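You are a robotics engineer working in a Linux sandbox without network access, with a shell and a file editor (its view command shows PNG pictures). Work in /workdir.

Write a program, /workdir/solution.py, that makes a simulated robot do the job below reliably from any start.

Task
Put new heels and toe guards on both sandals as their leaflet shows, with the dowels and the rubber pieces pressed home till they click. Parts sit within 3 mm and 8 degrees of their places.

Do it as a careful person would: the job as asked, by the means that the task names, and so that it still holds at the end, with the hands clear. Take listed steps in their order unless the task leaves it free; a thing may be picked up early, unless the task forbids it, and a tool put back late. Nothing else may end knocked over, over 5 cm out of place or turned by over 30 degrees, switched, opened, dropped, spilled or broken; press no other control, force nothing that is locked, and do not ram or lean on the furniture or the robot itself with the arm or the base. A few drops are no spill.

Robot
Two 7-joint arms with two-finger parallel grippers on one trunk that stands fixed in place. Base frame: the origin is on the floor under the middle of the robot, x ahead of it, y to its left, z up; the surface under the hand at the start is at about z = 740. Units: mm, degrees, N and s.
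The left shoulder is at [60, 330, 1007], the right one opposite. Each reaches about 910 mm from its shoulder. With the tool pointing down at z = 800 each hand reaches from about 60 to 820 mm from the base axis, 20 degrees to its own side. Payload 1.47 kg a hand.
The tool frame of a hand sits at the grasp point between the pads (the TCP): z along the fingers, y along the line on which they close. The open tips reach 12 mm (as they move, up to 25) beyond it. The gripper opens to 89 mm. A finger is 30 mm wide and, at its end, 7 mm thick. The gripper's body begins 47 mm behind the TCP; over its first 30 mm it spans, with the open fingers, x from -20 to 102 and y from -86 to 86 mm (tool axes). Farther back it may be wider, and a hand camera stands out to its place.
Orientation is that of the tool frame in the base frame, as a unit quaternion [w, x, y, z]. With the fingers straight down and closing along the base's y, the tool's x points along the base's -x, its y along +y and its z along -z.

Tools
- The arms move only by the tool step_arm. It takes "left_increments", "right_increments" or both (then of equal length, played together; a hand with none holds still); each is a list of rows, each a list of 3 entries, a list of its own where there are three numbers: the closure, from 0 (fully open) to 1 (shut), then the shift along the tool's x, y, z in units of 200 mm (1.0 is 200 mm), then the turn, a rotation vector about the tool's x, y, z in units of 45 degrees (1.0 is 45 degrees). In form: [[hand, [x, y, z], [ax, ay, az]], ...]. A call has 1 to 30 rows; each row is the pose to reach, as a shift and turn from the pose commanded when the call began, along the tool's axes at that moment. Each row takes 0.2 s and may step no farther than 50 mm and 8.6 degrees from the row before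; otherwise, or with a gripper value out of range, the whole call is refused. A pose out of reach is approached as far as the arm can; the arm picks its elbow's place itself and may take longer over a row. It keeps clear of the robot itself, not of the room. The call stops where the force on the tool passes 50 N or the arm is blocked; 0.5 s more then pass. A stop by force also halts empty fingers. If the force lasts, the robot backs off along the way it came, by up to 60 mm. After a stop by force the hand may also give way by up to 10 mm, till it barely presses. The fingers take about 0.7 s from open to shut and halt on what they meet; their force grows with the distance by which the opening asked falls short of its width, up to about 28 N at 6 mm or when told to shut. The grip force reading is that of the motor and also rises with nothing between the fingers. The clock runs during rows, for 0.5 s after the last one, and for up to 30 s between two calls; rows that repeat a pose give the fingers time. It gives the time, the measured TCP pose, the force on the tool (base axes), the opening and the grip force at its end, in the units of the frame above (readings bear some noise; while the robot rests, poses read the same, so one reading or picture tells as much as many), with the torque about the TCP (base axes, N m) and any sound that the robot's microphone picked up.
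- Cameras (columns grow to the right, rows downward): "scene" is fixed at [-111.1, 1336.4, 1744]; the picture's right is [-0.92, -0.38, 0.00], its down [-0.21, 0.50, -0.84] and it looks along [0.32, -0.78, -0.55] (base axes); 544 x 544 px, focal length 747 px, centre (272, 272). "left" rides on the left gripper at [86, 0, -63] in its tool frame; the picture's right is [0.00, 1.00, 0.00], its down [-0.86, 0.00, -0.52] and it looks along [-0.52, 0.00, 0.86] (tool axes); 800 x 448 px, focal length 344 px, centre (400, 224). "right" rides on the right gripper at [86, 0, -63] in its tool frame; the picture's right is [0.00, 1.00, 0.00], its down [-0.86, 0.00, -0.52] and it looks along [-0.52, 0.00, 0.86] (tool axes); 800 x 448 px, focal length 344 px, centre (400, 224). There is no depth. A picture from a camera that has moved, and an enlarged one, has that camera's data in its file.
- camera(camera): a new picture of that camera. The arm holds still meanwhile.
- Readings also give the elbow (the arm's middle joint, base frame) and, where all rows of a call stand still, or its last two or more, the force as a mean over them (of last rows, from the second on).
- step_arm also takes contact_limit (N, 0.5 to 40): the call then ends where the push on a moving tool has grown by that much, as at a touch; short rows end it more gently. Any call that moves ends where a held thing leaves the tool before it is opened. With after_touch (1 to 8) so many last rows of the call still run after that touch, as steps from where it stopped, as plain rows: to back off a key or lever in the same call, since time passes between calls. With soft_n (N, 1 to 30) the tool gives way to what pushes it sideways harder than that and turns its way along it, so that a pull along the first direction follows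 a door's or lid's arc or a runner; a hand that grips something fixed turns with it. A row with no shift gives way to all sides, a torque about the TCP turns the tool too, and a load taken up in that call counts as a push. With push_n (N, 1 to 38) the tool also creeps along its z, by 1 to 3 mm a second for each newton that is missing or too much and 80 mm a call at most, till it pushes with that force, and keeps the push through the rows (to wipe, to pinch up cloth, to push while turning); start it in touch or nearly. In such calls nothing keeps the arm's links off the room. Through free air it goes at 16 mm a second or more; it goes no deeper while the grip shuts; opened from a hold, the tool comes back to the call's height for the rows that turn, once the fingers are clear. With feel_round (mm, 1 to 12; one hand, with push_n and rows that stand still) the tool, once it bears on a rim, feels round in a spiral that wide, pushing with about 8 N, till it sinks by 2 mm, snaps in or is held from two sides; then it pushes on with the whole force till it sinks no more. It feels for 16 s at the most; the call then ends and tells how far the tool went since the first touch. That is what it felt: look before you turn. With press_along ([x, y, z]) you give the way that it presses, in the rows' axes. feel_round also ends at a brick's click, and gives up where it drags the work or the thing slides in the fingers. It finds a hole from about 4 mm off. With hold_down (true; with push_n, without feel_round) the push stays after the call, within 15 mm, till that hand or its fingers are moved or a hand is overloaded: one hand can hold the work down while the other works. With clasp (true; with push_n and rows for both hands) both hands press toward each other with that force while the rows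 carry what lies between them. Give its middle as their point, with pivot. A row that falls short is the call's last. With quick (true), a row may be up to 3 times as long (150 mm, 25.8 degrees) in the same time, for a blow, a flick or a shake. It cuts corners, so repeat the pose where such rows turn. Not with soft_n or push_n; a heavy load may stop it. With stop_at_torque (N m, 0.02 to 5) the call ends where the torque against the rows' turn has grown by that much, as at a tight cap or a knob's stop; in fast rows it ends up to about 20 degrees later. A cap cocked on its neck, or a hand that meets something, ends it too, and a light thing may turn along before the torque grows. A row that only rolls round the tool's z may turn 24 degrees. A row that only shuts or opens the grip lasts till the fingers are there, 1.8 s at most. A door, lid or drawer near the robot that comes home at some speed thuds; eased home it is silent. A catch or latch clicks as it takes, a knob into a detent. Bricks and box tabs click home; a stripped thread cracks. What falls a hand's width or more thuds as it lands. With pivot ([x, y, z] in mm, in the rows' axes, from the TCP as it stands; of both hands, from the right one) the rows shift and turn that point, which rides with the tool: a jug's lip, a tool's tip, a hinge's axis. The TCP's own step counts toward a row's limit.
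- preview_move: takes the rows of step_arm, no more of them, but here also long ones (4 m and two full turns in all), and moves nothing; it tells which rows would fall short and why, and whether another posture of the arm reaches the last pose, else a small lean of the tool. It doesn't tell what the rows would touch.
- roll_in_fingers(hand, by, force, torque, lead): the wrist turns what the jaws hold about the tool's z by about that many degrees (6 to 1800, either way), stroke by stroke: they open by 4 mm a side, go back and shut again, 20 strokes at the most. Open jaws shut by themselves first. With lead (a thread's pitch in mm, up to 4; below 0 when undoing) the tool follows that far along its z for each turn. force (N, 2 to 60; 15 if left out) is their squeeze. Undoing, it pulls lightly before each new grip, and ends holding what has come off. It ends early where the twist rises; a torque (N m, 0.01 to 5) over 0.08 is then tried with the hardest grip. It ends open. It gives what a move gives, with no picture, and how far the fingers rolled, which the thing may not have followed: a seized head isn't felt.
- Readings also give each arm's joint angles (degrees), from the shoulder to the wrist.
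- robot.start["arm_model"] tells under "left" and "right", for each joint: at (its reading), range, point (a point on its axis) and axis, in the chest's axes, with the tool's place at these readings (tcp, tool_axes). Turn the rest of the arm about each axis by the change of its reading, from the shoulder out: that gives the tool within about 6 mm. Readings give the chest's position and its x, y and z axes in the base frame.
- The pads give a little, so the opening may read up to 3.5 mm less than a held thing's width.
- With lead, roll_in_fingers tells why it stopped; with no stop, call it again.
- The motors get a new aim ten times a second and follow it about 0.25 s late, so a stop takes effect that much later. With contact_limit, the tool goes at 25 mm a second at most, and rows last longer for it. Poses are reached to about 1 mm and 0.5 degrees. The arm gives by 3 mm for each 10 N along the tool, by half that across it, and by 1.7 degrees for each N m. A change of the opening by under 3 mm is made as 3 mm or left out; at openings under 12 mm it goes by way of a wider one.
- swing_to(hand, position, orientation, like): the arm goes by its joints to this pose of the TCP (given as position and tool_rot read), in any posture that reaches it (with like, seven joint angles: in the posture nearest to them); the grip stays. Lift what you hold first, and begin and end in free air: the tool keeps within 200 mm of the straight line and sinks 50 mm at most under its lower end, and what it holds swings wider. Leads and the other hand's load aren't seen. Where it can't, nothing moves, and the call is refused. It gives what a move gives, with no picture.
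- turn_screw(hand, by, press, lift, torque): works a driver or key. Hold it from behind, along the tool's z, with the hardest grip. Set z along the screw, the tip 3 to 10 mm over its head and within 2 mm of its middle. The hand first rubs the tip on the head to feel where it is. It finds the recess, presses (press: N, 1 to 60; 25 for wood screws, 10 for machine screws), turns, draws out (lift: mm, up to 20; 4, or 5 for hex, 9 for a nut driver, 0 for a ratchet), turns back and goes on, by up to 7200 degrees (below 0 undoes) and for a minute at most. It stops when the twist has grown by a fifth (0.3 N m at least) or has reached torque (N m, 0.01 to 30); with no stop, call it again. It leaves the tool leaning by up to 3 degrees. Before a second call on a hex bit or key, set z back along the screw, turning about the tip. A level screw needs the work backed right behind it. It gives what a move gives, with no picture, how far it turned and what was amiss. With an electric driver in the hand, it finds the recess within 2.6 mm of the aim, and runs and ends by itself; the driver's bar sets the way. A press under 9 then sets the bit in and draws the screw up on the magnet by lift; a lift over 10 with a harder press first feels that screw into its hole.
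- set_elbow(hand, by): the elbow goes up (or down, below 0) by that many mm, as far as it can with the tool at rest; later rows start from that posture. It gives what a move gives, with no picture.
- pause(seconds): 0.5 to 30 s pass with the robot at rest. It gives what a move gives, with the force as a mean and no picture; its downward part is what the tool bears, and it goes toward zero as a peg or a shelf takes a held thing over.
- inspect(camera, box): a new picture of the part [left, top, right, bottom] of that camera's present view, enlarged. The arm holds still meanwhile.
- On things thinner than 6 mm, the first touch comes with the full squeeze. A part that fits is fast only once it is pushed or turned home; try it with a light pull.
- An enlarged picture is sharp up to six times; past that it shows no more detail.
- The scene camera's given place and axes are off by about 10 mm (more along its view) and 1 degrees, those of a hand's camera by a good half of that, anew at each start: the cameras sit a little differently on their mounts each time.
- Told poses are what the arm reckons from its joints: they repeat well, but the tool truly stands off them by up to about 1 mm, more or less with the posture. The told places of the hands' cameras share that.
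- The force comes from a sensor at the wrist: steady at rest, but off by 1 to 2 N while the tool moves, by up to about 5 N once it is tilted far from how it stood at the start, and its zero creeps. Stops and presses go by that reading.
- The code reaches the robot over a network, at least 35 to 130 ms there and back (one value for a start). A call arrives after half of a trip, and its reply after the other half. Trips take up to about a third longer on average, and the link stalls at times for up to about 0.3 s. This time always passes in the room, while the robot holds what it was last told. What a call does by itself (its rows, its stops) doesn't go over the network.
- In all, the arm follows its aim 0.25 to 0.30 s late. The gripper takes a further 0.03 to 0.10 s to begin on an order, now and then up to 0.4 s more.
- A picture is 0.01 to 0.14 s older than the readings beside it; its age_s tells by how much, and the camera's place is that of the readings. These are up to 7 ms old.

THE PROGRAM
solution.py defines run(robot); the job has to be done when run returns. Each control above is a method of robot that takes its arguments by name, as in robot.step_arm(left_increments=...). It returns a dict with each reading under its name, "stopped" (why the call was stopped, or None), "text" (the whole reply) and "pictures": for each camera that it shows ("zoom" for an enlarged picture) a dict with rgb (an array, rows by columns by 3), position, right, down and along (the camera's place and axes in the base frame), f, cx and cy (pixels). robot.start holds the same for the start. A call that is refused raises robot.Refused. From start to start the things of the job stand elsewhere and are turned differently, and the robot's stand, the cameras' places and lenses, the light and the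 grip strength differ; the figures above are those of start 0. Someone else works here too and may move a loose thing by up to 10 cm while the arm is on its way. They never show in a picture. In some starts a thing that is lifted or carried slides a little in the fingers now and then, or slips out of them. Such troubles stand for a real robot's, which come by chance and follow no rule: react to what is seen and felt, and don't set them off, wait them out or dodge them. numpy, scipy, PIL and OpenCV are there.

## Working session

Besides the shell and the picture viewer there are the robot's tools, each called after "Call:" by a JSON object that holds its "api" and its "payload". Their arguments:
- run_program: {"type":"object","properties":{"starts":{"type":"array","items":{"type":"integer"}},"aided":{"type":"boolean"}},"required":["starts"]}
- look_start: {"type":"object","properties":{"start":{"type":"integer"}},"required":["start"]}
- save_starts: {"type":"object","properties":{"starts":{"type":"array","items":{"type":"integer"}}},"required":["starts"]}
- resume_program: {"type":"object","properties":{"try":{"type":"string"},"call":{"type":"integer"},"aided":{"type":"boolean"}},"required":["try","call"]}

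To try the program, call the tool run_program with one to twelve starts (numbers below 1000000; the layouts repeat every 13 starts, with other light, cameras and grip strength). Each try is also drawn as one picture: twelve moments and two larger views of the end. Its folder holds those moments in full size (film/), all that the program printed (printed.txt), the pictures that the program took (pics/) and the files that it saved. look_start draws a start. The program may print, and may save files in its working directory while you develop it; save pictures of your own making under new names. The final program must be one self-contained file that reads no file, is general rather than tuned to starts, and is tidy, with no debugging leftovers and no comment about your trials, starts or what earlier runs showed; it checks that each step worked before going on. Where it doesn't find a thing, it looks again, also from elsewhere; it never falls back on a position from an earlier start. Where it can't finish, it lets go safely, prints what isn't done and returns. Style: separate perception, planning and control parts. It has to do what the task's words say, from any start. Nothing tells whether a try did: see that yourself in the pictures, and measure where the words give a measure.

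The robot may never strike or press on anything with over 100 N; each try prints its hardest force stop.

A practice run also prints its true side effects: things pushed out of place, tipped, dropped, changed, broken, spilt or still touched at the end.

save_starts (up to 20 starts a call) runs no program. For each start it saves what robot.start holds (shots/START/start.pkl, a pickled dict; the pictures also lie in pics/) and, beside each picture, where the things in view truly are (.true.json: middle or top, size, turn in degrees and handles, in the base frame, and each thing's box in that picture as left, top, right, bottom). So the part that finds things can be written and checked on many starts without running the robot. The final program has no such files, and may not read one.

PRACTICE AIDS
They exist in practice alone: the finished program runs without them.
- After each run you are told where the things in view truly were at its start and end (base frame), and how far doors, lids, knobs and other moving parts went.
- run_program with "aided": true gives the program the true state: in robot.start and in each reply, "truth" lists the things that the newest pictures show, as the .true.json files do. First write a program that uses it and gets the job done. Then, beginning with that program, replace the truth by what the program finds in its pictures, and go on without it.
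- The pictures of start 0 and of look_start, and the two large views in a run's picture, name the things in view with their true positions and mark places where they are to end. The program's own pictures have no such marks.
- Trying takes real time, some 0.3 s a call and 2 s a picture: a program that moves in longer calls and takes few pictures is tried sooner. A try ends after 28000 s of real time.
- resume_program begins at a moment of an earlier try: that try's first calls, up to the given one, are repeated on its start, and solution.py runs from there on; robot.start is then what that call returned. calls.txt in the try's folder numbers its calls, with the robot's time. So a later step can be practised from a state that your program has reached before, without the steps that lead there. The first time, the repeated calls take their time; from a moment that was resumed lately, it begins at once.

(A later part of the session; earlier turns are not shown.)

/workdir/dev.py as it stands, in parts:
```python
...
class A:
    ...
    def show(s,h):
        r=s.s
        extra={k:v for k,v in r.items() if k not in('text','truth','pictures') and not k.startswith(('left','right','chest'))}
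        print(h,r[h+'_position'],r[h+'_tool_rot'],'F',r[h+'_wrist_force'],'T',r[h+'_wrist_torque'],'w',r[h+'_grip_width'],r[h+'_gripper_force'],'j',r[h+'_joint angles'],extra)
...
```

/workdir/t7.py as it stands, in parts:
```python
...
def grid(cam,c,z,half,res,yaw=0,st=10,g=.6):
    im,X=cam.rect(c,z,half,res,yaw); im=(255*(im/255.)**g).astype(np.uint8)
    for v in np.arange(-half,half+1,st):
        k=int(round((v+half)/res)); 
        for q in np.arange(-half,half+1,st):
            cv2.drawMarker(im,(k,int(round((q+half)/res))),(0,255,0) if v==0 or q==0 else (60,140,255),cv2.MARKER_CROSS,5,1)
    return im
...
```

```bash
mkdir -p /workdir/src; cd /workdir/src; cat > a_geometry.py <<'E'
"""Fits new heels and toe guards to the two sandals on the cobbler's stand.

The leaflet's order is kept: dowels, heel lifts, heel blocks, heel tips, toe guards.
Units are mm, degrees, N and s; a pose is a 4 x 4 matrix.
"""
from collections import namedtuple

import cv2
import numpy as np
from scipy import fft, ndimage
from scipy.optimize import least_squares
from scipy.spatial import ConvexHull
from scipy.spatial.transform import Rotation


class Trouble(Exception):
    """A step did not work out; it may be tried again."""


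class Slipped(Trouble):
    """The thing in the hand has left it."""


# =============================================================================
# Geometry
# =============================================================================

DOWN = np.diag([-1.0, 1.0, -1.0, 1.0])


def shift(x=0.0, y=0.0, z=0.0):
    pose = np.eye(4)
    pose[:3, 3] = x, y, z
    return pose


def turn(x=0.0, y=0.0, z=0.0):
    """The pose that turns by a rotation vector."""
    pose = np.eye(4)
    pose[:3, :3] = Rotation.from_rotvec([x, y, z], degrees=True).as_matrix()
    return pose


def offset(six):
    return shift(*six[:3]) @ turn(*six[3:])


def inverse(pose):
    return np.linalg.inv(pose)


def place_of(pose):
    return pose[:3, 3].copy()


def placed_at(pose, position):
    moved = pose.copy()
    moved[:3, 3] = position
    return moved


def rotation_vector(pose):
    return Rotation.from_matrix(pose[:3, :3]).as_rotvec(degrees=True)


def yaw_of(pose):
    return np.degrees(np.arctan2(pose[1, 0], pose[0, 0]))


def angle_between(a, b):
    return np.degrees(np.arctan2(np.linalg.norm(np.cross(a, b)), np.dot(a, b)))


def swing(a, b):
    """The rotation vector that takes direction a to direction b by the shortest way."""
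    axis = np.cross(a, b)
    return axis / max(np.linalg.norm(axis), 1e-9) * angle_between(a, b)


def wrap(angle):
    return (angle + 180.0) % 360.0 - 180.0


def carry(pose, points):
    return np.asarray(points, float) @ pose[:3, :3].T + pose[:3, 3]


def gap(a, b):
    """The level distance between two poses."""
    return float(np.linalg.norm(a[:2, 3] - b[:2, 3]))


def circle(radius, x=0.0, y=0.0, count=24):
    angles = np.arange(count) * 2 * np.pi / count
    return np.c_[x + radius * np.cos(angles), y + radius * np.sin(angles)]


def rectangle(x0, x1, y0, y1):
    return np.array([(x0, y0), (x1, y0), (x1, y1), (x0, y1)], float)


def at_height(outline, z):
    return np.c_[outline, np.full(len(outline), float(z))]


def box(x0, x1, y0, y1, z0, z1):
    outline = rectangle(x0, x1, y0, y1)
    return np.vstack([at_height(outline, z0), at_height(outline, z1)])


def along_line(corners, spacing, closed=True):
    """Evenly spread points on a polygon, and its direction at each."""
    path = np.vstack([corners, corners[:1]]) if closed else np.asarray(corners, float)
    sides = np.diff(path, axis=0)
    lengths = np.linalg.norm(sides, axis=1)
    ends = np.cumsum(lengths)
    count = max(int(round(ends[-1] / spacing)), 2)
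    way = (np.arange(count) + 0.5) * ends[-1] / count
    side = np.searchsorted(ends, way)
    directions = sides[side] / lengths[side, None]
    return path[side + 1] - directions * (ends[side] - way)[:, None], directions


# =============================================================================
# The things of the job
#
# A part's origin lies in its underside, between its two holes; once it is in
# place its x points to the sandal's toe. The stand's origin lies between the
# two heel seats, with the same axes.
# =============================================================================

class Shape:
    """Convex solids, and lines drawn on their faces, as a camera sees them."""

    def __init__(self, solids=(), lines=(), spacing=2.0):
        self.solids = [np.asarray(solid, float) for solid in solids]
        self.spacing = spacing
        self.lines = [(*along_line(corners, spacing * closeness, closed), np.array(normal, float))
                      for corners, normal, closed, closeness in lines]
        self.corners = np.vstack(self.solids or [points for points, _, _ in self.lines])
        self.middle = (self.corners.min(0) + self.corners.max(0)) / 2

    def edges(self, eye):
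        """Points on the edges that show from the eye (in the shape's axes), and their directions."""
        seen = [(points, directions) for points, directions, normal in self.lines
                if np.dot(normal, eye - points[0]) > 0.15 * np.linalg.norm(eye - points[0])]
        for solid in self.solids:
            sight = turn(*swing([0, 0, 1], solid.mean(0) - eye))[:3, :3]
            rays = (solid - eye) @ sight
            rim = cv2.convexHull(np.float32(1000 * rays[:, :2] / rays[:, 2:]), returnPoints=False)
            seen.append(along_line(solid[rim[:, 0]], self.spacing))
        return np.vstack([p for p, _ in seen]), np.vstack([d for _, d in seen])


def face_line(outline, z, facing=1, closed=True, closeness=1.0):
    return at_height(outline, z), (0, 0, facing), closed, closeness


def hole_lines(radius, half_spacing, z, facing=1):
    return [face_line(circle(radius, 0, side * half_spacing), z, facing, closeness=0.75) for side in (-1, 1)]


def heel_outline(scale):
    angles = np.radians(np.linspace(90, 270, 15))
    back = np.c_[-1.7 + 27.3 * np.cos(angles), 26.1 * np.sin(angles)]
    return scale * np.vstack([[(26.1, -25.0), (26.1, 25.0)], back])


def guard_outline(scale):
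    half = np.array([(-10.6, 26.0), (2.0, 24.3), (8.0, 21.9), (13.2, 18.1), (17.5, 12.8), (20.4, 6.5)])
    return scale * np.vstack([half, [(21.4, 0.0)], half[::-1] * (1, -1)])


def slab(under, top, height, holes):
    solid = np.vstack([at_height(under, 0), at_height(top, height)])
    return Shape([solid], [face_line(under, 0, -1), face_line(top, height)] + holes)


def rod(profile, y=0.0):
    return np.vstack([at_height(circle(radius, 0, y), z) for z, radius in profile])


def dowel_shape(hidden=0.0):
    """A dowel of which the lowest part is hidden in a hole."""
    foot = [(hidden, 5.0)] if hidden else [(0.0, 3.5), (1.5, 5.0)]
    lines = [face_line(circle(3.5), DOWEL_LENGTH)] + ([] if hidden else [face_line(circle(3.5), 0, -1)])
    return Shape([rod(foot + [(DOWEL_LENGTH - 1.5, 5.0), (DOWEL_LENGTH, 3.5)])], lines, spacing=1.2)


DOWEL_LENGTH = 56.0
DOWEL_DEPTH = 12.0
SEAT_HEIGHT = 75.0
PLATE_HEIGHT = 8.0
SANDAL_Y = (60.0, -60.0)
HOLE_Y = 11.0
PIN_X, PIN_Y, PIN_LENGTH = 174.0, 12.0, 6.0
SOLE_Z = 37.0
RACK_HEIGHT, RACK_FLOOR = 22.0, 5.0
RACK_SLOTS = (-67.5, -22.5, 22.5, 67.5)

Kind = namedtuple("Kind", "name shape height")
DOWEL = Kind("dowel", dowel_shape(), DOWEL_LENGTH)
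LIFT = Kind("heel lift", slab(heel_outline(1.01), heel_outline(1.0), 8.0,
                              hole_lines(5.5, HOLE_Y, 8.0) + hole_lines(5.5, HOLE_Y, 0.0, -1)), 8.0)
BLOCK = Kind("heel block", slab(heel_outline(1.0), heel_outline(0.895), 30.0,
                                hole_lines(5.5, HOLE_Y, 30.0) + hole_lines(5.5, HOLE_Y, 0.0, -1)), 30.0)
TIP = Kind("heel tip", slab(heel_outline(0.895), heel_outline(0.89), 10.0, hole_lines(5.25, HOLE_Y, 0.0, -1)), 10.0)
GUARD = Kind("toe guard", slab(guard_outline(1.0), guard_outline(1.0), 10.0, hole_lines(3.25, PIN_Y, 0.0, -1)), 10.0)
RACK = Kind("dowel block", slab(rectangle(-85, 85, -22, 22), rectangle(-85, 85, -22, 22), RACK_HEIGHT, []),
            RACK_HEIGHT)

HOLE = Shape(lines=[face_line(circle(5.25), 0)], spacing=0.8)
HOLE_PLACES = np.array([(0.0, y + side * HOLE_Y, 0.0) for y in SANDAL_Y for side in (1, -1)])
HOLES = Shape(lines=[face_line(circle(5.25, 0, y), 0) for _, y, _ in HOLE_PLACES], spacing=1.5)
SEAT = Shape(lines=hole_lines(5.25, HOLE_Y, 0) + [face_line(heel_outline(1.015)[1:], 0, closed=False)])
PINS = Shape([rod([(0, 3.0), (PIN_LENGTH - 1, 3.0), (PIN_LENGTH, 2.0)], y) for y in (PIN_Y, -PIN_Y)],
             hole_lines(2.0, PIN_Y, PIN_LENGTH), spacing=0.8)

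E
cat > b_perception.py <<'E'

# =============================================================================
# Perception
# =============================================================================

# The camera on a hand as it should sit, in the tool's axes: picture's right, its down, line of sight.
MOUNT = np.array([[0.0, -0.8562, -0.5167, 86.0],
                  [1.0, 0.0, 0.0, 0.0],
                  [0.0, -0.5167, 0.8562, -63.0],
                  [0.0, 0.0, 0.0, 1.0]])
CAMERA_TILT = 31.1

Fit = namedtuple("Fit", "pose support")


def finger_reach(opening):
    """How far the finger tips stand beyond the TCP: they swing forward as they close."""
    return -30.0 + np.sqrt(55.0 ** 2 - (opening / 2 - 8.9) ** 2)


def finger_boxes(opening):
    """The fingers as boxes (x0, x1, y0, y1, z0, z1) in the tool's axes."""
    inner, tip = opening / 2, finger_reach(opening)
    boxes = [(-15.5, 15.5, inner, inner + 7, tip - 42, tip), (-12, 12, inner + 5, inner + 14, tip - 55, tip - 8)]
    return boxes + [(x0, x1, -y1, -y0, z0, z1) for x0, x1, y0, y1, z0, z1 in boxes]


class View:
    """A picture of a hand's camera, tied to the pose of the tool."""

    def __init__(self, picture, tcp, opening, mount):
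        self.rgb = np.float32(picture["rgb"])
        self.focal = float(picture["f"])
        self.centre = np.array([picture["cx"], picture["cy"]], float) - 0.5
        axes = np.array([picture["right"], picture["down"], picture["along"]], float).T
        self.tool = shift(*tcp)
        self.tool[:3, :3] = Rotation.from_matrix(axes @ MOUNT[:3, :3].T).as_matrix()
        self.opening = opening
        self.camera = self.tool @ mount
        self._field = None

    @property
    def eye(self):
        return self.camera[:3, 3]

    def project(self, points):
        rays = (np.asarray(points, float) - self.eye) @ self.camera[:3, :3]
        return self.centre + self.focal * rays[..., :2] / np.maximum(rays[..., 2:], 1.0)

    def pixel_size(self, point):
        return float(np.dot(point - self.eye, self.camera[:3, 2])) / self.focal

    def shows(self, points, margin=3.0):
        """Which points lie in the picture and are not hidden by the fingers."""
        pixels = self.project(points)
        shown = np.all((pixels > margin) & (pixels < np.array(self.rgb.shape[1::-1]) - 1 - margin), axis=-1)
        to_tool = inverse(self.tool)
        eye = carry(to_tool, self.eye)
        rays = carry(to_tool, points) - eye
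        rays[np.abs(rays) < 1e-6] = 1e-6
        for bounds in finger_boxes(self.opening + 1.0):
            cuts = (np.reshape(bounds, (3, 2)) - eye[:, None]) / rays[..., None]
            enter, leave = cuts.min(-1).max(-1), cuts.max(-1).min(-1)
            shown &= ~((enter < leave) & (enter < 0.99))
        return shown

    def colours(self, points):
        return sample(self.rgb, self.project(points))

    @property
    def field(self):
        if self._field is None:
            self._field = edge_field(self.rgb)
        return self._field


def sample(image, pixels):
    """The image at pixel places of any array shape."""
    pixels = np.float32(pixels)
    flat = pixels.reshape(-1, 2)
    rows = np.resize(flat, (len(flat) // 1024 + 1, 1024, 2))
    values = cv2.remap(image, rows, None, cv2.INTER_LINEAR, borderMode=cv2.BORDER_REPLICATE)
    return values.reshape(-1, *image.shape[2:])[:len(flat)].reshape(*pixels.shape[:-1], *image.shape[2:])


def edge_field(rgb):
    """Sharp edges as unit vectors of twice their angle, whatever their contrast; soft shadows drop out."""
    levels = cv2.GaussianBlur(np.log(rgb + 16.0), (0, 0), 0.9)
    slopes = [cv2.Sobel(levels, cv2.CV_32F, dx, 1 - dx, scale=0.125) for dx in (1, 0)]
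    gx, gy = [slope - 0.8 * cv2.GaussianBlur(slope, (0, 0), 3.0) for slope in slopes]
    power = (gx * gx + gy * gy).sum(2)
    peak = cv2.dilate(power, np.ones((5, 5), np.uint8))
    field = np.dstack([(gx * gx - gy * gy).sum(2), (2 * gx * gy).sum(2)])
    return field / (peak + 0.012 ** 2)[..., None]


def scan_plane(view, shape, z, area, yaws, cell=1.0):
    """How well the shape's upper face, level at height z, matches at each place of the area and each yaw.

    The area is (x0, x1, y0, y1). Returns the scores [yaw, y, x] with the x and y of the grid.
    """
    points = np.vstack([p for p, _, normal in shape.lines if normal[2] > 0])[:, :2]
    directions = np.vstack([d for _, d, normal in shape.lines if normal[2] > 0])
    border = int(np.linalg.norm(points, axis=1).max() / cell) + 3
    xs = np.arange(area[0] - border * cell, area[1] + border * cell, cell)
    ys = np.arange(area[2] - border * cell, area[3] + border * cell, cell)
    plane = np.dstack([*np.meshgrid(xs, ys), np.full((len(ys), len(xs)), z)])
    pixels = view.project(plane)
    step = np.median(np.linalg.norm(np.diff(pixels, axis=0), axis=-1))
    smooth = cv2.GaussianBlur(view.rgb, (0, 0), 0.4 * step) if step > 1.3 else view.rgb
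    field = edge_field(sample(smooth, pixels)) * view.shows(plane)[..., None]
    field = cv2.GaussianBlur(field, (0, 0), 1.0)
    size = [fft.next_fast_len(n) for n in field.shape[:2]]
    spectrum = fft.fft2(np.complex64(field[..., 0] + 1j * field[..., 1]), size)
    scores = []
    for yaw in yaws:
        spin = np.exp(1j * np.radians(yaw))
        spots = (points[:, 0] + 1j * points[:, 1]) * spin / cell
        kernel = np.zeros(size, np.complex64)
        np.add.at(kernel, (np.rint(spots.imag).astype(int), np.rint(spots.real).astype(int)),
                  -((directions[:, 0] + 1j * directions[:, 1]) * spin) ** 2 / len(points))
        match = fft.ifft2(spectrum * np.conj(fft.fft2(kernel))).real
        scores.append(match[border:len(ys) - border, border:len(xs) - border])
    return np.array(scores), xs[border:-border], ys[border:-border]


def best_matches(scores, xs, ys, yaws, count, apart):
    """The highest peaks of a scan as (x, y, yaw, score)."""
    best = scores.max(0)
    window = 2 * int(apart / (xs[1] - xs[0])) + 1
    rows, columns = np.nonzero((best == ndimage.maximum_filter(best, window)) & (best > 0.05))
    order = np.argsort(-best[rows, columns])[:count]
    return [(xs[j], ys[i], yaws[scores[:, i, j].argmax()], best[i, j]) for i, j in zip(rows[order], columns[order])]


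def edge_offsets(view, pixels, normals, reach, spread):
    """For each pixel, how far along its normal the likeliest edge lies, and how sure that is."""
    steps = np.arange(-np.ceil(reach) - 2, np.ceil(reach) + 2.1, 0.5)
    tangents = normals[:, ::-1] * (1, -1)
    line = pixels[:, None] + steps[:, None] * normals[:, None]
    profile = sum(sample(view.rgb, line + side * tangents[:, None]) for side in (-1.5, -0.5, 0.5, 1.5)) / 4
    slope = 2 * ndimage.gaussian_filter1d(profile, 1.6, axis=1, order=1)
    contrast = np.linalg.norm(slope, axis=2)
    strength = contrast / (ndimage.uniform_filter1d(profile.mean(2), 7, axis=1) + 25.0)
    middle = contrast[:, 1:-1]
    peaks = (middle >= contrast[:, :-2]) & (middle > contrast[:, 2:])
    bend = np.minimum(contrast[:, :-2] - 2 * middle + contrast[:, 2:], -1e-6)
    places = steps[1:-1] + 0.25 * np.clip((contrast[:, :-2] - contrast[:, 2:]) / bend, -1, 1)
    strength = strength[:, 1:-1]
    sureness = peaks * strength ** 2 / (strength ** 2 + 0.02 ** 2) * np.exp(-0.5 * (places / spread) ** 2)
    rows, choice = np.arange(len(pixels)), (sureness * strength ** 0.3).argmax(1)
    return places[rows, choice], sureness[rows, choice]


def visible_edges(view, shape, pose, hidden=None):
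    """The shape's edge points that show in the view (own axes), their pixels and their normals there."""
    points, directions = shape.edges(carry(inverse(pose), view.eye))
    world = carry(pose, points)
    shown = view.shows(world)
    if hidden is not None:
        shown &= ~hidden(world)
    pixels = view.project(world[shown])
    tangents = view.project(carry(pose, points[shown] + 0.1 * directions[shown])) - pixels
    normals = tangents[:, ::-1] * (1, -1) / (np.linalg.norm(tangents, axis=1, keepdims=True) + 1e-9)
    return points[shown], pixels, normals, shown.mean()


def fit_shape(view, shape, pose, freedom, reach=3.0, hidden=None):
    """Moves the shape onto the edges of the picture.

    freedom tells how far it is likely to be off along and about each of its own axes. The support is the
    share of its edges that the picture bears out.
    """
    freedom = np.asarray(freedom, float)
    free = np.nonzero(freedom)[0]
    change = np.zeros(6)
    size = view.pixel_size(carry(pose, shape.middle))
    if size <= 0:
        return Fit(pose, 0.0)
    finest = max(0.25 / size, 0.8)
    for spread in list(np.geomspace(max(reach / size, finest), finest, 6)) + [finest] * 2:
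        points, pixels, normals, share = visible_edges(view, shape, pose @ offset(change), hidden)
        if share < 0.3:
            return Fit(pose, 0.0)
        places, sureness = edge_offsets(view, pixels, normals, 2 * spread, spread)
        if len(free):
            nudged = [view.project(carry(pose @ offset(change + 0.01 * np.eye(6)[k]), points)) for k in free]
            slopes = np.stack([((other - pixels) * normals).sum(1) / 0.01 for other in nudged], 1)
            weights = sureness / (1.5 * spread) ** 2
            normal = slopes.T @ (weights[:, None] * slopes) + np.diag(freedom[free] ** -2.0)
            change[free] += np.linalg.solve(normal, slopes.T @ (weights * places) - change[free] / freedom[free] ** 2)
    return Fit(pose @ offset(change), float(sureness.mean()) * min(1.0, share / 0.6))


def find_stand(view, table_z):
    """The stand's pose from the two heel seats, which lie side by side; None if they do not show."""
    z = table_z + SEAT_HEIGHT
    yaws = np.arange(-40, 41, 4.0)
    scores, xs, ys = scan_plane(view, SEAT, z, (150, 750, -400, 400), yaws, cell=1.25)
    for k, yaw in enumerate(yaws):
        loose = ndimage.maximum_filter(scores[k], 5)
        across = np.array([np.cos(np.radians(yaw)), -np.sin(np.radians(yaw))]) * SANDAL_Y[0] / 1.25
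        scores[k] = np.minimum(*[ndimage.shift(loose, side * across, order=1) for side in (1, -1)])
    for x, y, yaw, _ in best_matches(scores, xs, ys, yaws, 3, 20.0):
        fit = fit_shape(view, HOLES, shift(x, y, z) @ turn(z=yaw), (4, 4, 6, 0, 0, 3), reach=3.0)
        if fit.support > 0.5:
            return fit.pose
    return None


def find_holes(view, stand, leeway):
    """The pixels of those heel holes that show clearly, by their numbers."""
    x, y, z = place_of(stand)
    yaws = [yaw_of(stand)]
    scan = scan_plane(view, HOLES, z, (x - leeway, x + leeway, y - leeway, y + leeway), yaws)
    found = {}
    for x, y, _, _ in best_matches(*scan, yaws, 1, leeway):
        row = fit_shape(view, HOLES, placed_at(stand, (x, y, z)), (3, 3, 6, 0, 0, 2), reach=2.5).pose
        for number, place in enumerate(HOLE_PLACES):
            hole = fit_shape(view, HOLE, row @ shift(*place), (1, 1, 0, 0, 0, 0), reach=0.8)
            if hole.support > 0.6 and view.shows(carry(hole.pose, HOLE.corners)).all():
                found[number] = view.project(place_of(hole.pose))
    return found


def calibrate(sightings, stand):
    """The camera's true mount and the stand's pose that best explain the holes seen from many sides.

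    Returns them with the remaining misfit in mm.
    """
    def unpack(values):
        return MOUNT @ offset(values[:6]), stand @ shift(*values[6:9]) @ turn(z=values[9])

    def misfits(values):
        mount, pose = unpack(values)
        errors = []
        for view, holes in sightings:
            view.camera = view.tool @ mount
            for number, pixel in holes.items():
                point = carry(pose, HOLE_PLACES[number])
                errors.extend((view.project(point) - pixel) * view.pixel_size(point))
        return np.r_[errors, 0.25 * values / (5, 5, 5, 0.7, 0.7, 0.7, 15, 15, 15, 5)]

    result = least_squares(misfits, np.zeros(10), loss="soft_l1", f_scale=0.3)
    return (*unpack(result.x), float(np.sqrt(np.mean(misfits(result.x)[:-10] ** 2))))

E
cat > d_control.py <<'E'

# =============================================================================
# Control
# =============================================================================

FULL_OPENING = 88.8


class Arm:
    """One arm with its gripper and camera. It keeps track of the pose last commanded, its aim."""

    def __init__(self, robot, side, readings):
        self.robot, self.side, self.readings = robot, side, readings
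        self.sign = 1 if side == "left" else -1
        self.shoulder = np.array([60.0, 330.0 * self.sign])
        self.aim = self.pose
        self.closure = 1.0 - min(self.opening / FULL_OPENING, 1.0)
        self.holding = False
        self.sounds = []
        self.mount = MOUNT
        self.stand = None

    @property
    def pose(self):
        w, x, y, z = self.readings[self.side + "_tool_rot"]
        pose = shift(*self.readings[self.side + "_position"])
        pose[:3, :3] = Rotation.from_quat([x, y, z, w]).as_matrix()
        return pose

    @property
    def force(self):
        return np.array(self.readings[self.side + "_wrist_force"], float)

    @property
    def opening(self):
        return float(self.readings[self.side + "_grip_width"])

    def _path(self, goal, step):
        """Poses from the aim to the goal; the wrist rolls the way round that keeps it within its range."""
        (lean0, yaw0), (lean1, yaw1) = lean_and_yaw(self.aim), lean_and_yaw(goal)
        present = 180.0 + self.sign * self.readings[self.side + "_joint angles"][6]
        start = present + wrap(wrist_roll(self.shoulder, self.aim) - present)
        sweep = wrap(bearing(self.shoulder, goal) - bearing(self.shoulder, self.aim))
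        roll = wrap(yaw1 - yaw0)
        if abs(roll) > 20.0 or not -20.0 < start + roll - sweep < 380.0:
            roll = wrist_roll(self.shoulder, goal) - start + sweep
        way = place_of(goal) - place_of(self.aim)
        count = int(max(np.linalg.norm(way) / step, np.hypot(roll, np.linalg.norm(lean1 - lean0)) / 7.5)) + 1
        return [shift(*(place_of(self.aim) + t * way)) @ turn(*(lean0 + t * (lean1 - lean0)))
                @ turn(z=yaw0 + t * roll) @ DOWN for t in np.arange(1, count + 1) / count]

    def _play(self, poses, **options):
        """One call of step_arm. Tells whether it ran to its end."""
        start, back = self.aim, inverse(self.aim)
        rows = [[self.closure, (place_of(back @ pose) / 200).tolist(), (rotation_vector(back @ pose) / 45).tolist()]
                for pose in poses]
        reply = self.robot.step_arm(**{self.side + "_increments": rows}, **options)
        self.readings.update(reply)
        self.sounds += [line for line in reply["text"].splitlines() if line.startswith("heard")]
        self.aim = poses[-1]
        if reply["stopped"]:
            way = place_of(poses[-1]) - place_of(start)
            done = np.dot(place_of(self.pose) - place_of(start), way) / max(np.dot(way, way), 1e-6)
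            on_line = placed_at(start, place_of(start) + done * way)
            self.aim = on_line if poses_agree(on_line, self.pose, 1.5, 1.0) else self.pose
        if self.holding and self.opening < self.holding - 4.0:
            self.holding = False
            raise Slipped("it left the fingers")
        return not reply["stopped"]

    def move(self, goal, step=40.0, touch=None):
        """Goes straight to the goal; with touch, only till the push has grown by so many N. Tells if it got there."""
        path = self._path(goal, step)
        options = {} if touch is None else {"contact_limit": touch}
        return all(self._play(path[k:k + 22], **options) for k in range(0, len(path), 22))

    def reach(self, goal, step=40.0):
        """Goes to the goal through free air and makes sure that it is there."""
        for _ in range(3):
            self.move(goal, step)
            if poses_agree(self.pose, goal, 1.5, 1.0):
                return
            self.aim = self.pose
        if not poses_agree(self.pose, goal, 4.0, 3.0):
            raise Trouble("the %s arm does not get to %s" % (self.side, np.round(place_of(goal))))

    def set_opening(self, opening):
        self.holding = False
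        self.closure = float(np.clip(1.0 - opening / FULL_OPENING, 0.0, 1.0))
        self._play([self.aim])

    def look(self, zoom_on=None, zoom=2.0):
        """A new view; enlarged around a point if one is given."""
        if zoom_on is None:
            picture = self.robot.camera(camera=self.side)["pictures"][self.side]
        else:
            lens = self.robot.start["pictures"][self.side]
            size = np.array(lens["rgb"].shape[1::-1], float)
            ray = carry(inverse(self.pose @ self.mount), zoom_on)
            half = size / zoom / 2
            middle = np.clip((lens["cx"], lens["cy"]) + lens["f"] * ray[:2] / ray[2], half, size - half)
            frame = [int(round(value)) for value in np.r_[middle - half, middle + half]]
            picture = self.robot.inspect(camera=self.side, box=frame)["pictures"]["zoom"]
        return View(picture, place_of(self.pose), self.opening, self.mount)

E
cat > c_planning.py <<'E'

# =============================================================================
# Planning
# =============================================================================

def tool_pose(position, yaw, pitch=0.0):
    """Fingers down; at yaw 0 the camera is on the robot's side. Pitch leans the hand toward its camera."""
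    return shift(*position) @ turn(z=yaw) @ DOWN @ turn(y=-pitch)


def looking_down(position, yaw):
    """The tool's pose with its camera at the position, looking straight down."""
    return tool_pose(position, yaw, -CAMERA_TILT) @ shift(*-place_of(MOUNT))


def lean_and_yaw(tool):
    lean = swing([0, 0, -1], tool[:3, 2])
    return lean, yaw_of(inverse(turn(*lean)) @ tool @ DOWN)


def bearing(shoulder, tool):
    x, y = tool[:2, 3] - shoulder
    return np.degrees(np.arctan2(y, x))


def wrist_roll(shoulder, tool):
    """How far the wrist is rolled, from 0 to 360; it cannot pass through 0."""
    return (lean_and_yaw(tool)[1] - bearing(shoulder, tool)) % 360.0


def poses_agree(a, b, distance, angle):
    difference = inverse(a) @ b
    return np.linalg.norm(place_of(difference)) < distance and np.linalg.norm(rotation_vector(difference)) < angle

E
cd ..; python3 - <<'E'
import sys; sys.path.insert(0,'src')
exec(open('src/a_geometry.py').read()+open('src/b_perception.py').read()+open('src/c_planning.py').read())
np.set_printoptions(suppress=True,precision=2)
print(looking_down([400,0,1040],0)@MOUNT)
print(tool_pose([400,0,800],0,20))
import pickle,time
for i in range(13):
    s=pickle.load(open(f'shots/{i}/start.pkl','rb'))
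    for h in('left','right'):
        t=time.time(); p=find_stand(View(s['pictures'][h],s[h+'_position'],88.8,MOUNT),740)
        print(i,h,None if p is None else (place_of(p),round(yaw_of(p),1)),round(time.time()-t,1),end=' | ')
    print()
E
```

```text
[[   0.    1.    0.  400.]
 [   1.    0.    0.    0.]
 [   0.    0.   -1. 1040.]
 [   0.    0.    0.    1.]]
[[ -0.94   0.     0.34 400.  ]
 [  0.     1.     0.     0.  ]
 [ -0.34   0.    -0.94 800.  ]
 [  0.     0.     0.     1.  ]]
0 left (array([376.29, -13.39, 823.71]), np.float64(-0.4)) 1.0 | 0 right (array([380.32,  -7.7 , 818.88]), np.float64(-0.2)) 1.0 | 
1 left (array([475.56,  -8.75, 815.97]), np.float64(0.1)) 0.9 | 1 right (array([485.2 , -15.48, 810.3 ]), np.float64(-0.7)) 0.9 | 
2 left (array([488.22, -10.93, 813.75]), np.float64(-0.6)) 0.9 | 2 right (array([472.61, -10.32, 822.28]), np.float64(-0.1)) 0.9 | 
3 left (array([377.82, -11.3 , 818.81]), np.float64(0.4)) 0.9 | 3 right (array([373.94,  -4.48, 812.99]), np.float64(-0.2)) 0.9 | 
4 left (array([377.38,  37.95, 819.37]), np.float64(-0.0)) 0.9 | 4 right (array([386.67,  39.17, 807.66]), np.float64(-0.1)) 0.9 | 
5 left (array([379.07, -10.38, 815.86]), np.float64(0.5)) 0.9 | 5 right (array([378.27, -16.97, 815.79]), np.float64(0.3)) 0.9 | 
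6 left (array([ 389.67, -110.55,  803.89]), np.float64(0.0)) 0.9 | 6 right (array([ 386.89, -112.57,  817.87]), np.float64(0.5)) 0.9 | 
7 left (array([436.72,  37.59, 815.02]), np.float64(-0.6)) 0.9 | 7 right (array([430.76,  35.9 , 805.49]), np.float64(-0.4)) 0.9 | 
8 left (array([381.3 ,  -9.41, 818.48]), np.float64(-0.1)) 0.9 | 8 right (array([380.5 , -11.82, 819.37]), np.float64(-0.8)) 0.9 | 
9 left (array([376.5 , -16.71, 819.86]), np.float64(-0.0)) 0.9 | 9 right (array([379.32,  -8.57, 811.33]), np.float64(0.5)) 0.9 | 
10 left (array([540.09, -64.84, 808.26]), np.float64(-0.8)) 0.9 | 10 right (array([538.13, -63.16, 808.11]), np.float64(-0.4)) 0.9 | 
11 left (array([373.82,  37.75, 814.72]), np.float64(0.1)) 0.9 | 11 right None 1.0 | 
12 left (array([379.73, -13.75, 811.46]), np.float64(-0.0)) 0.9 | 12 right (array([387.02,  -5.3 , 816.27]), np.float64(0.0)) 0.9 | 
```

```bash
cd /workdir && ls -la . src runs && cat src/a_geometry.py
```

```text
.:
total 100
drwxr-xr-x  8 agent agent 4096 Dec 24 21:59 .
drwxr-xr-x 22 root  root  4096 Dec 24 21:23 ..
drwxr-xr-x  2 agent agent 4096 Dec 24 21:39 __pycache__
-rw-r--r--  1 agent agent  176 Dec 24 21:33 calL.npy
-rw-r--r--  1 agent agent  176 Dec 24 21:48 calR.npy
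-rw-r--r--  1 agent agent 1949 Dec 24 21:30 dev.py
-rw-r--r--  1 agent agent 1310 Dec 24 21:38 dev2.py
drwxr-xr-x  2 agent agent 4096 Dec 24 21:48 pics
drwxr-xr-x 10 agent agent 4096 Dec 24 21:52 runs
-rw-r--r--  1 agent agent  719 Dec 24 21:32 sheet.py
drwxr-xr-x 15 agent agent 4096 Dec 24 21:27 shots
-rw-r--r--  1 agent agent 1012 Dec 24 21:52 solution.py
drwxr-xr-x  2 agent agent 4096 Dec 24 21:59 src
drwxr-xr-x  3 agent agent 4096 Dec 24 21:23 start0
-rw-r--r--  1 agent agent  729 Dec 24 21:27 t1.py
-rw-r--r--  1 agent agent  597 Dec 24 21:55 t10.py
-rw-r--r--  1 agent agent  405 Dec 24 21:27 t2.py
-rw-r--r--  1 agent agent  667 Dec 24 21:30 t3.py
-rw-r--r--  1 agent agent 1142 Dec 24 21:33 t4.py
-rw-r--r--  1 agent agent  923 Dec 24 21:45 t5.py
-rw-r--r--  1 agent agent 1696 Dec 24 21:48 t6.py
-rw-r--r--  1 agent agent  947 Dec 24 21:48 t7.py
-rw-r--r--  1 agent agent 1286 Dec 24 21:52 t8.py
-rw-r--r--  1 agent agent  775 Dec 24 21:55 t9.py
-rw-r--r--  1 agent agent 2054 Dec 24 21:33 vis.py

runs:
total 40
drwxr-xr-x 10 agent agent 4096 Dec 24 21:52 .
drwxr-xr-x  8 agent agent 4096 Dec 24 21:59 ..
drwxr-xr-x  4 agent agent 4096 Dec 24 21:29 002_start0
drwxr-xr-x  4 agent agent 4096 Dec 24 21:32 003_start0
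drwxr-xr-x  4 agent agent 4096 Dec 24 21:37 004_start0
drwxr-xr-x  4 agent agent 4096 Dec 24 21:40 005_start0
drwxr-xr-x  4 agent agent 4096 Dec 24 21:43 006_start0
drwxr-xr-x  4 agent agent 4096 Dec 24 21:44 007_start0
drwxr-xr-x  4 agent agent 4096 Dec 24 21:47 008_start0
drwxr-xr-x  4 agent agent 4096 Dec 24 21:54 009_start0

src:
total 40
drwxr-xr-x 2 agent agent  4096 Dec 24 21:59 .
drwxr-xr-x 8 agent agent  4096 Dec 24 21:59 ..
-rw-r--r-- 1 agent agent  7896 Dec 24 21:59 a_geometry.py
-rw-r--r-- 1 agent agent 11984 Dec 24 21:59 b_perception.py
-rw-r--r-- 1 agent agent  1188 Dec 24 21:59 c_planning.py
-rw-r--r-- 1 agent agent  5065 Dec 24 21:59 d_control.py
"""Fits new heels and toe guards to the two sandals on the cobbler's stand.

The leaflet's order is kept: dowels, heel lifts, heel blocks, heel tips, toe guards.
Units are mm, degrees, N and s; a pose is a 4 x 4 matrix.
"""
from collections import namedtuple

import cv2
import numpy as np
from scipy import fft, ndimage
from scipy.optimize import least_squares
from scipy.spatial import ConvexHull
from scipy.spatial.transform import Rotation


class Trouble(Exception):
    """A step did not work out; it may be tried again."""


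class Slipped(Trouble):
    """The thing in the hand has left it."""


# =============================================================================
# Geometry
# =============================================================================

DOWN = np.diag([-1.0, 1.0, -1.0, 1.0])


def shift(x=0.0, y=0.0, z=0.0):
    pose = np.eye(4)
    pose[:3, 3] = x, y, z
    return pose


def turn(x=0.0, y=0.0, z=0.0):
    """The pose that turns by a rotation vector."""
    pose = np.eye(4)
    pose[:3, :3] = Rotation.from_rotvec([x, y, z], degrees=True).as_matrix()
    return pose


def offset(six):
    return shift(*six[:3]) @ turn(*six[3:])


def inverse(pose):
    return np.linalg.inv(pose)


def place_of(pose):
    return pose[:3, 3].copy()


def placed_at(pose, position):
    moved = pose.copy()
    moved[:3, 3] = position
    return moved


def rotation_vector(pose):
    return Rotation.from_matrix(pose[:3, :3]).as_rotvec(degrees=True)


def yaw_of(pose):
    return np.degrees(np.arctan2(pose[1, 0], pose[0, 0]))


def angle_between(a, b):
    return np.degrees(np.arctan2(np.linalg.norm(np.cross(a, b)), np.dot(a, b)))


def swing(a, b):
    """The rotation vector that takes direction a to direction b by the shortest way."""
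    axis = np.cross(a, b)
    return axis / max(np.linalg.norm(axis), 1e-9) * angle_between(a, b)


def wrap(angle):
    return (angle + 180.0) % 360.0 - 180.0


def carry(pose, points):
    return np.asarray(points, float) @ pose[:3, :3].T + pose[:3, 3]


def gap(a, b):
    """The level distance between two poses."""
    return float(np.linalg.norm(a[:2, 3] - b[:2, 3]))


def circle(radius, x=0.0, y=0.0, count=24):
    angles = np.arange(count) * 2 * np.pi / count
    return np.c_[x + radius * np.cos(angles), y + radius * np.sin(angles)]


def rectangle(x0, x1, y0, y1):
    return np.array([(x0, y0), (x1, y0), (x1, y1), (x0, y1)], float)


def at_height(outline, z):
    return np.c_[outline, np.full(len(outline), float(z))]


def box(x0, x1, y0, y1, z0, z1):
    outline = rectangle(x0, x1, y0, y1)
    return np.vstack([at_height(outline, z0), at_height(outline, z1)])


def along_line(corners, spacing, closed=True):
    """Evenly spread points on a polygon, and its direction at each."""
    path = np.vstack([corners, corners[:1]]) if closed else np.asarray(corners, float)
    sides = np.diff(path, axis=0)
    lengths = np.linalg.norm(sides, axis=1)
    ends = np.cumsum(lengths)
    count = max(int(round(ends[-1] / spacing)), 2)
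    way = (np.arange(count) + 0.5) * ends[-1] / count
    side = np.searchsorted(ends, way)
    directions = sides[side] / lengths[side, None]
    return path[side + 1] - directions * (ends[side] - way)[:, None], directions


# =============================================================================
# The things of the job
#
# A part's origin lies in its underside, between its two holes; once it is in
# place its x points to the sandal's toe. The stand's origin lies between the
# two heel seats, with the same axes.
# =============================================================================

class Shape:
    """Convex solids, and lines drawn on their faces, as a camera sees them."""

    def __init__(self, solids=(), lines=(), spacing=2.0):
        self.solids = [np.asarray(solid, float) for solid in solids]
        self.spacing = spacing
        self.lines = [(*along_line(corners, spacing * closeness, closed), np.array(normal, float))
                      for corners, normal, closed, closeness in lines]
        self.corners = np.vstack(self.solids or [points for points, _, _ in self.lines])
        self.middle = (self.corners.min(0) + self.corners.max(0)) / 2

    def edges(self, eye):
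        """Points on the edges that show from the eye (in the shape's axes), and their directions."""
        seen = [(points, directions) for points, directions, normal in self.lines
                if np.dot(normal, eye - points[0]) > 0.15 * np.linalg.norm(eye - points[0])]
        for solid in self.solids:
            sight = turn(*swing([0, 0, 1], solid.mean(0) - eye))[:3, :3]
            rays = (solid - eye) @ sight
            rim = cv2.convexHull(np.float32(1000 * rays[:, :2] / rays[:, 2:]), returnPoints=False)
            seen.append(along_line(solid[rim[:, 0]], self.spacing))
        return np.vstack([p for p, _ in seen]), np.vstack([d for _, d in seen])


def face_line(outline, z, facing=1, closed=True, closeness=1.0):
    return at_height(outline, z), (0, 0, facing), closed, closeness


def hole_lines(radius, half_spacing, z, facing=1):
    return [face_line(circle(radius, 0, side * half_spacing), z, facing, closeness=0.75) for side in (-1, 1)]


def heel_outline(scale):
    angles = np.radians(np.linspace(90, 270, 15))
    back = np.c_[-1.7 + 27.3 * np.cos(angles), 26.1 * np.sin(angles)]
    return scale * np.vstack([[(26.1, -25.0), (26.1, 25.0)], back])


def guard_outline(scale):
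    half = np.array([(-10.6, 26.0), (2.0, 24.3), (8.0, 21.9), (13.2, 18.1), (17.5, 12.8), (20.4, 6.5)])
    return scale * np.vstack([half, [(21.4, 0.0)], half[::-1] * (1, -1)])


def slab(under, top, height, holes):
    solid = np.vstack([at_height(under, 0), at_height(top, height)])
    return Shape([solid], [face_line(under, 0, -1), face_line(top, height)] + holes)


def rod(profile, y=0.0):
    return np.vstack([at_height(circle(radius, 0, y), z) for z, radius in profile])


def dowel_shape(hidden=0.0):
    """A dowel of which the lowest part is hidden in a hole."""
    foot = [(hidden, 5.0)] if hidden else [(0.0, 3.5), (1.5, 5.0)]
    lines = [face_line(circle(3.5), DOWEL_LENGTH)] + ([] if hidden else [face_line(circle(3.5), 0, -1)])
    return Shape([rod(foot + [(DOWEL_LENGTH - 1.5, 5.0), (DOWEL_LENGTH, 3.5)])], lines, spacing=1.2)


DOWEL_LENGTH = 56.0
DOWEL_DEPTH = 12.0
SEAT_HEIGHT = 75.0
PLATE_HEIGHT = 8.0
SANDAL_Y = (60.0, -60.0)
HOLE_Y = 11.0
PIN_X, PIN_Y, PIN_LENGTH = 174.0, 12.0, 6.0
SOLE_Z = 37.0
RACK_HEIGHT, RACK_FLOOR = 22.0, 5.0
RACK_SLOTS = (-67.5, -22.5, 22.5, 67.5)

Kind = namedtuple("Kind", "name shape height")
DOWEL = Kind("dowel", dowel_shape(), DOWEL_LENGTH)
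LIFT = Kind("heel lift", slab(heel_outline(1.01), heel_outline(1.0), 8.0,
                              hole_lines(5.5, HOLE_Y, 8.0) + hole_lines(5.5, HOLE_Y, 0.0, -1)), 8.0)
BLOCK = Kind("heel block", slab(heel_outline(1.0), heel_outline(0.895), 30.0,
                                hole_lines(5.5, HOLE_Y, 30.0) + hole_lines(5.5, HOLE_Y, 0.0, -1)), 30.0)
TIP = Kind("heel tip", slab(heel_outline(0.895), heel_outline(0.89), 10.0, hole_lines(5.25, HOLE_Y, 0.0, -1)), 10.0)
GUARD = Kind("toe guard", slab(guard_outline(1.0), guard_outline(1.0), 10.0, hole_lines(3.25, PIN_Y, 0.0, -1)), 10.0)
RACK = Kind("dowel block", slab(rectangle(-85, 85, -22, 22), rectangle(-85, 85, -22, 22), RACK_HEIGHT, []),
            RACK_HEIGHT)

HOLE = Shape(lines=[face_line(circle(5.25), 0)], spacing=0.8)
HOLE_PLACES = np.array([(0.0, y + side * HOLE_Y, 0.0) for y in SANDAL_Y for side in (1, -1)])
HOLES = Shape(lines=[face_line(circle(5.25, 0, y), 0) for _, y, _ in HOLE_PLACES], spacing=1.5)
SEAT = Shape(lines=hole_lines(5.25, HOLE_Y, 0) + [face_line(heel_outline(1.015)[1:], 0, closed=False)])
PINS = Shape([rod([(0, 3.0), (PIN_LENGTH - 1, 3.0), (PIN_LENGTH, 2.0)], y) for y in (PIN_Y, -PIN_Y)],
             hole_lines(2.0, PIN_Y, PIN_LENGTH), spacing=0.8)
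```

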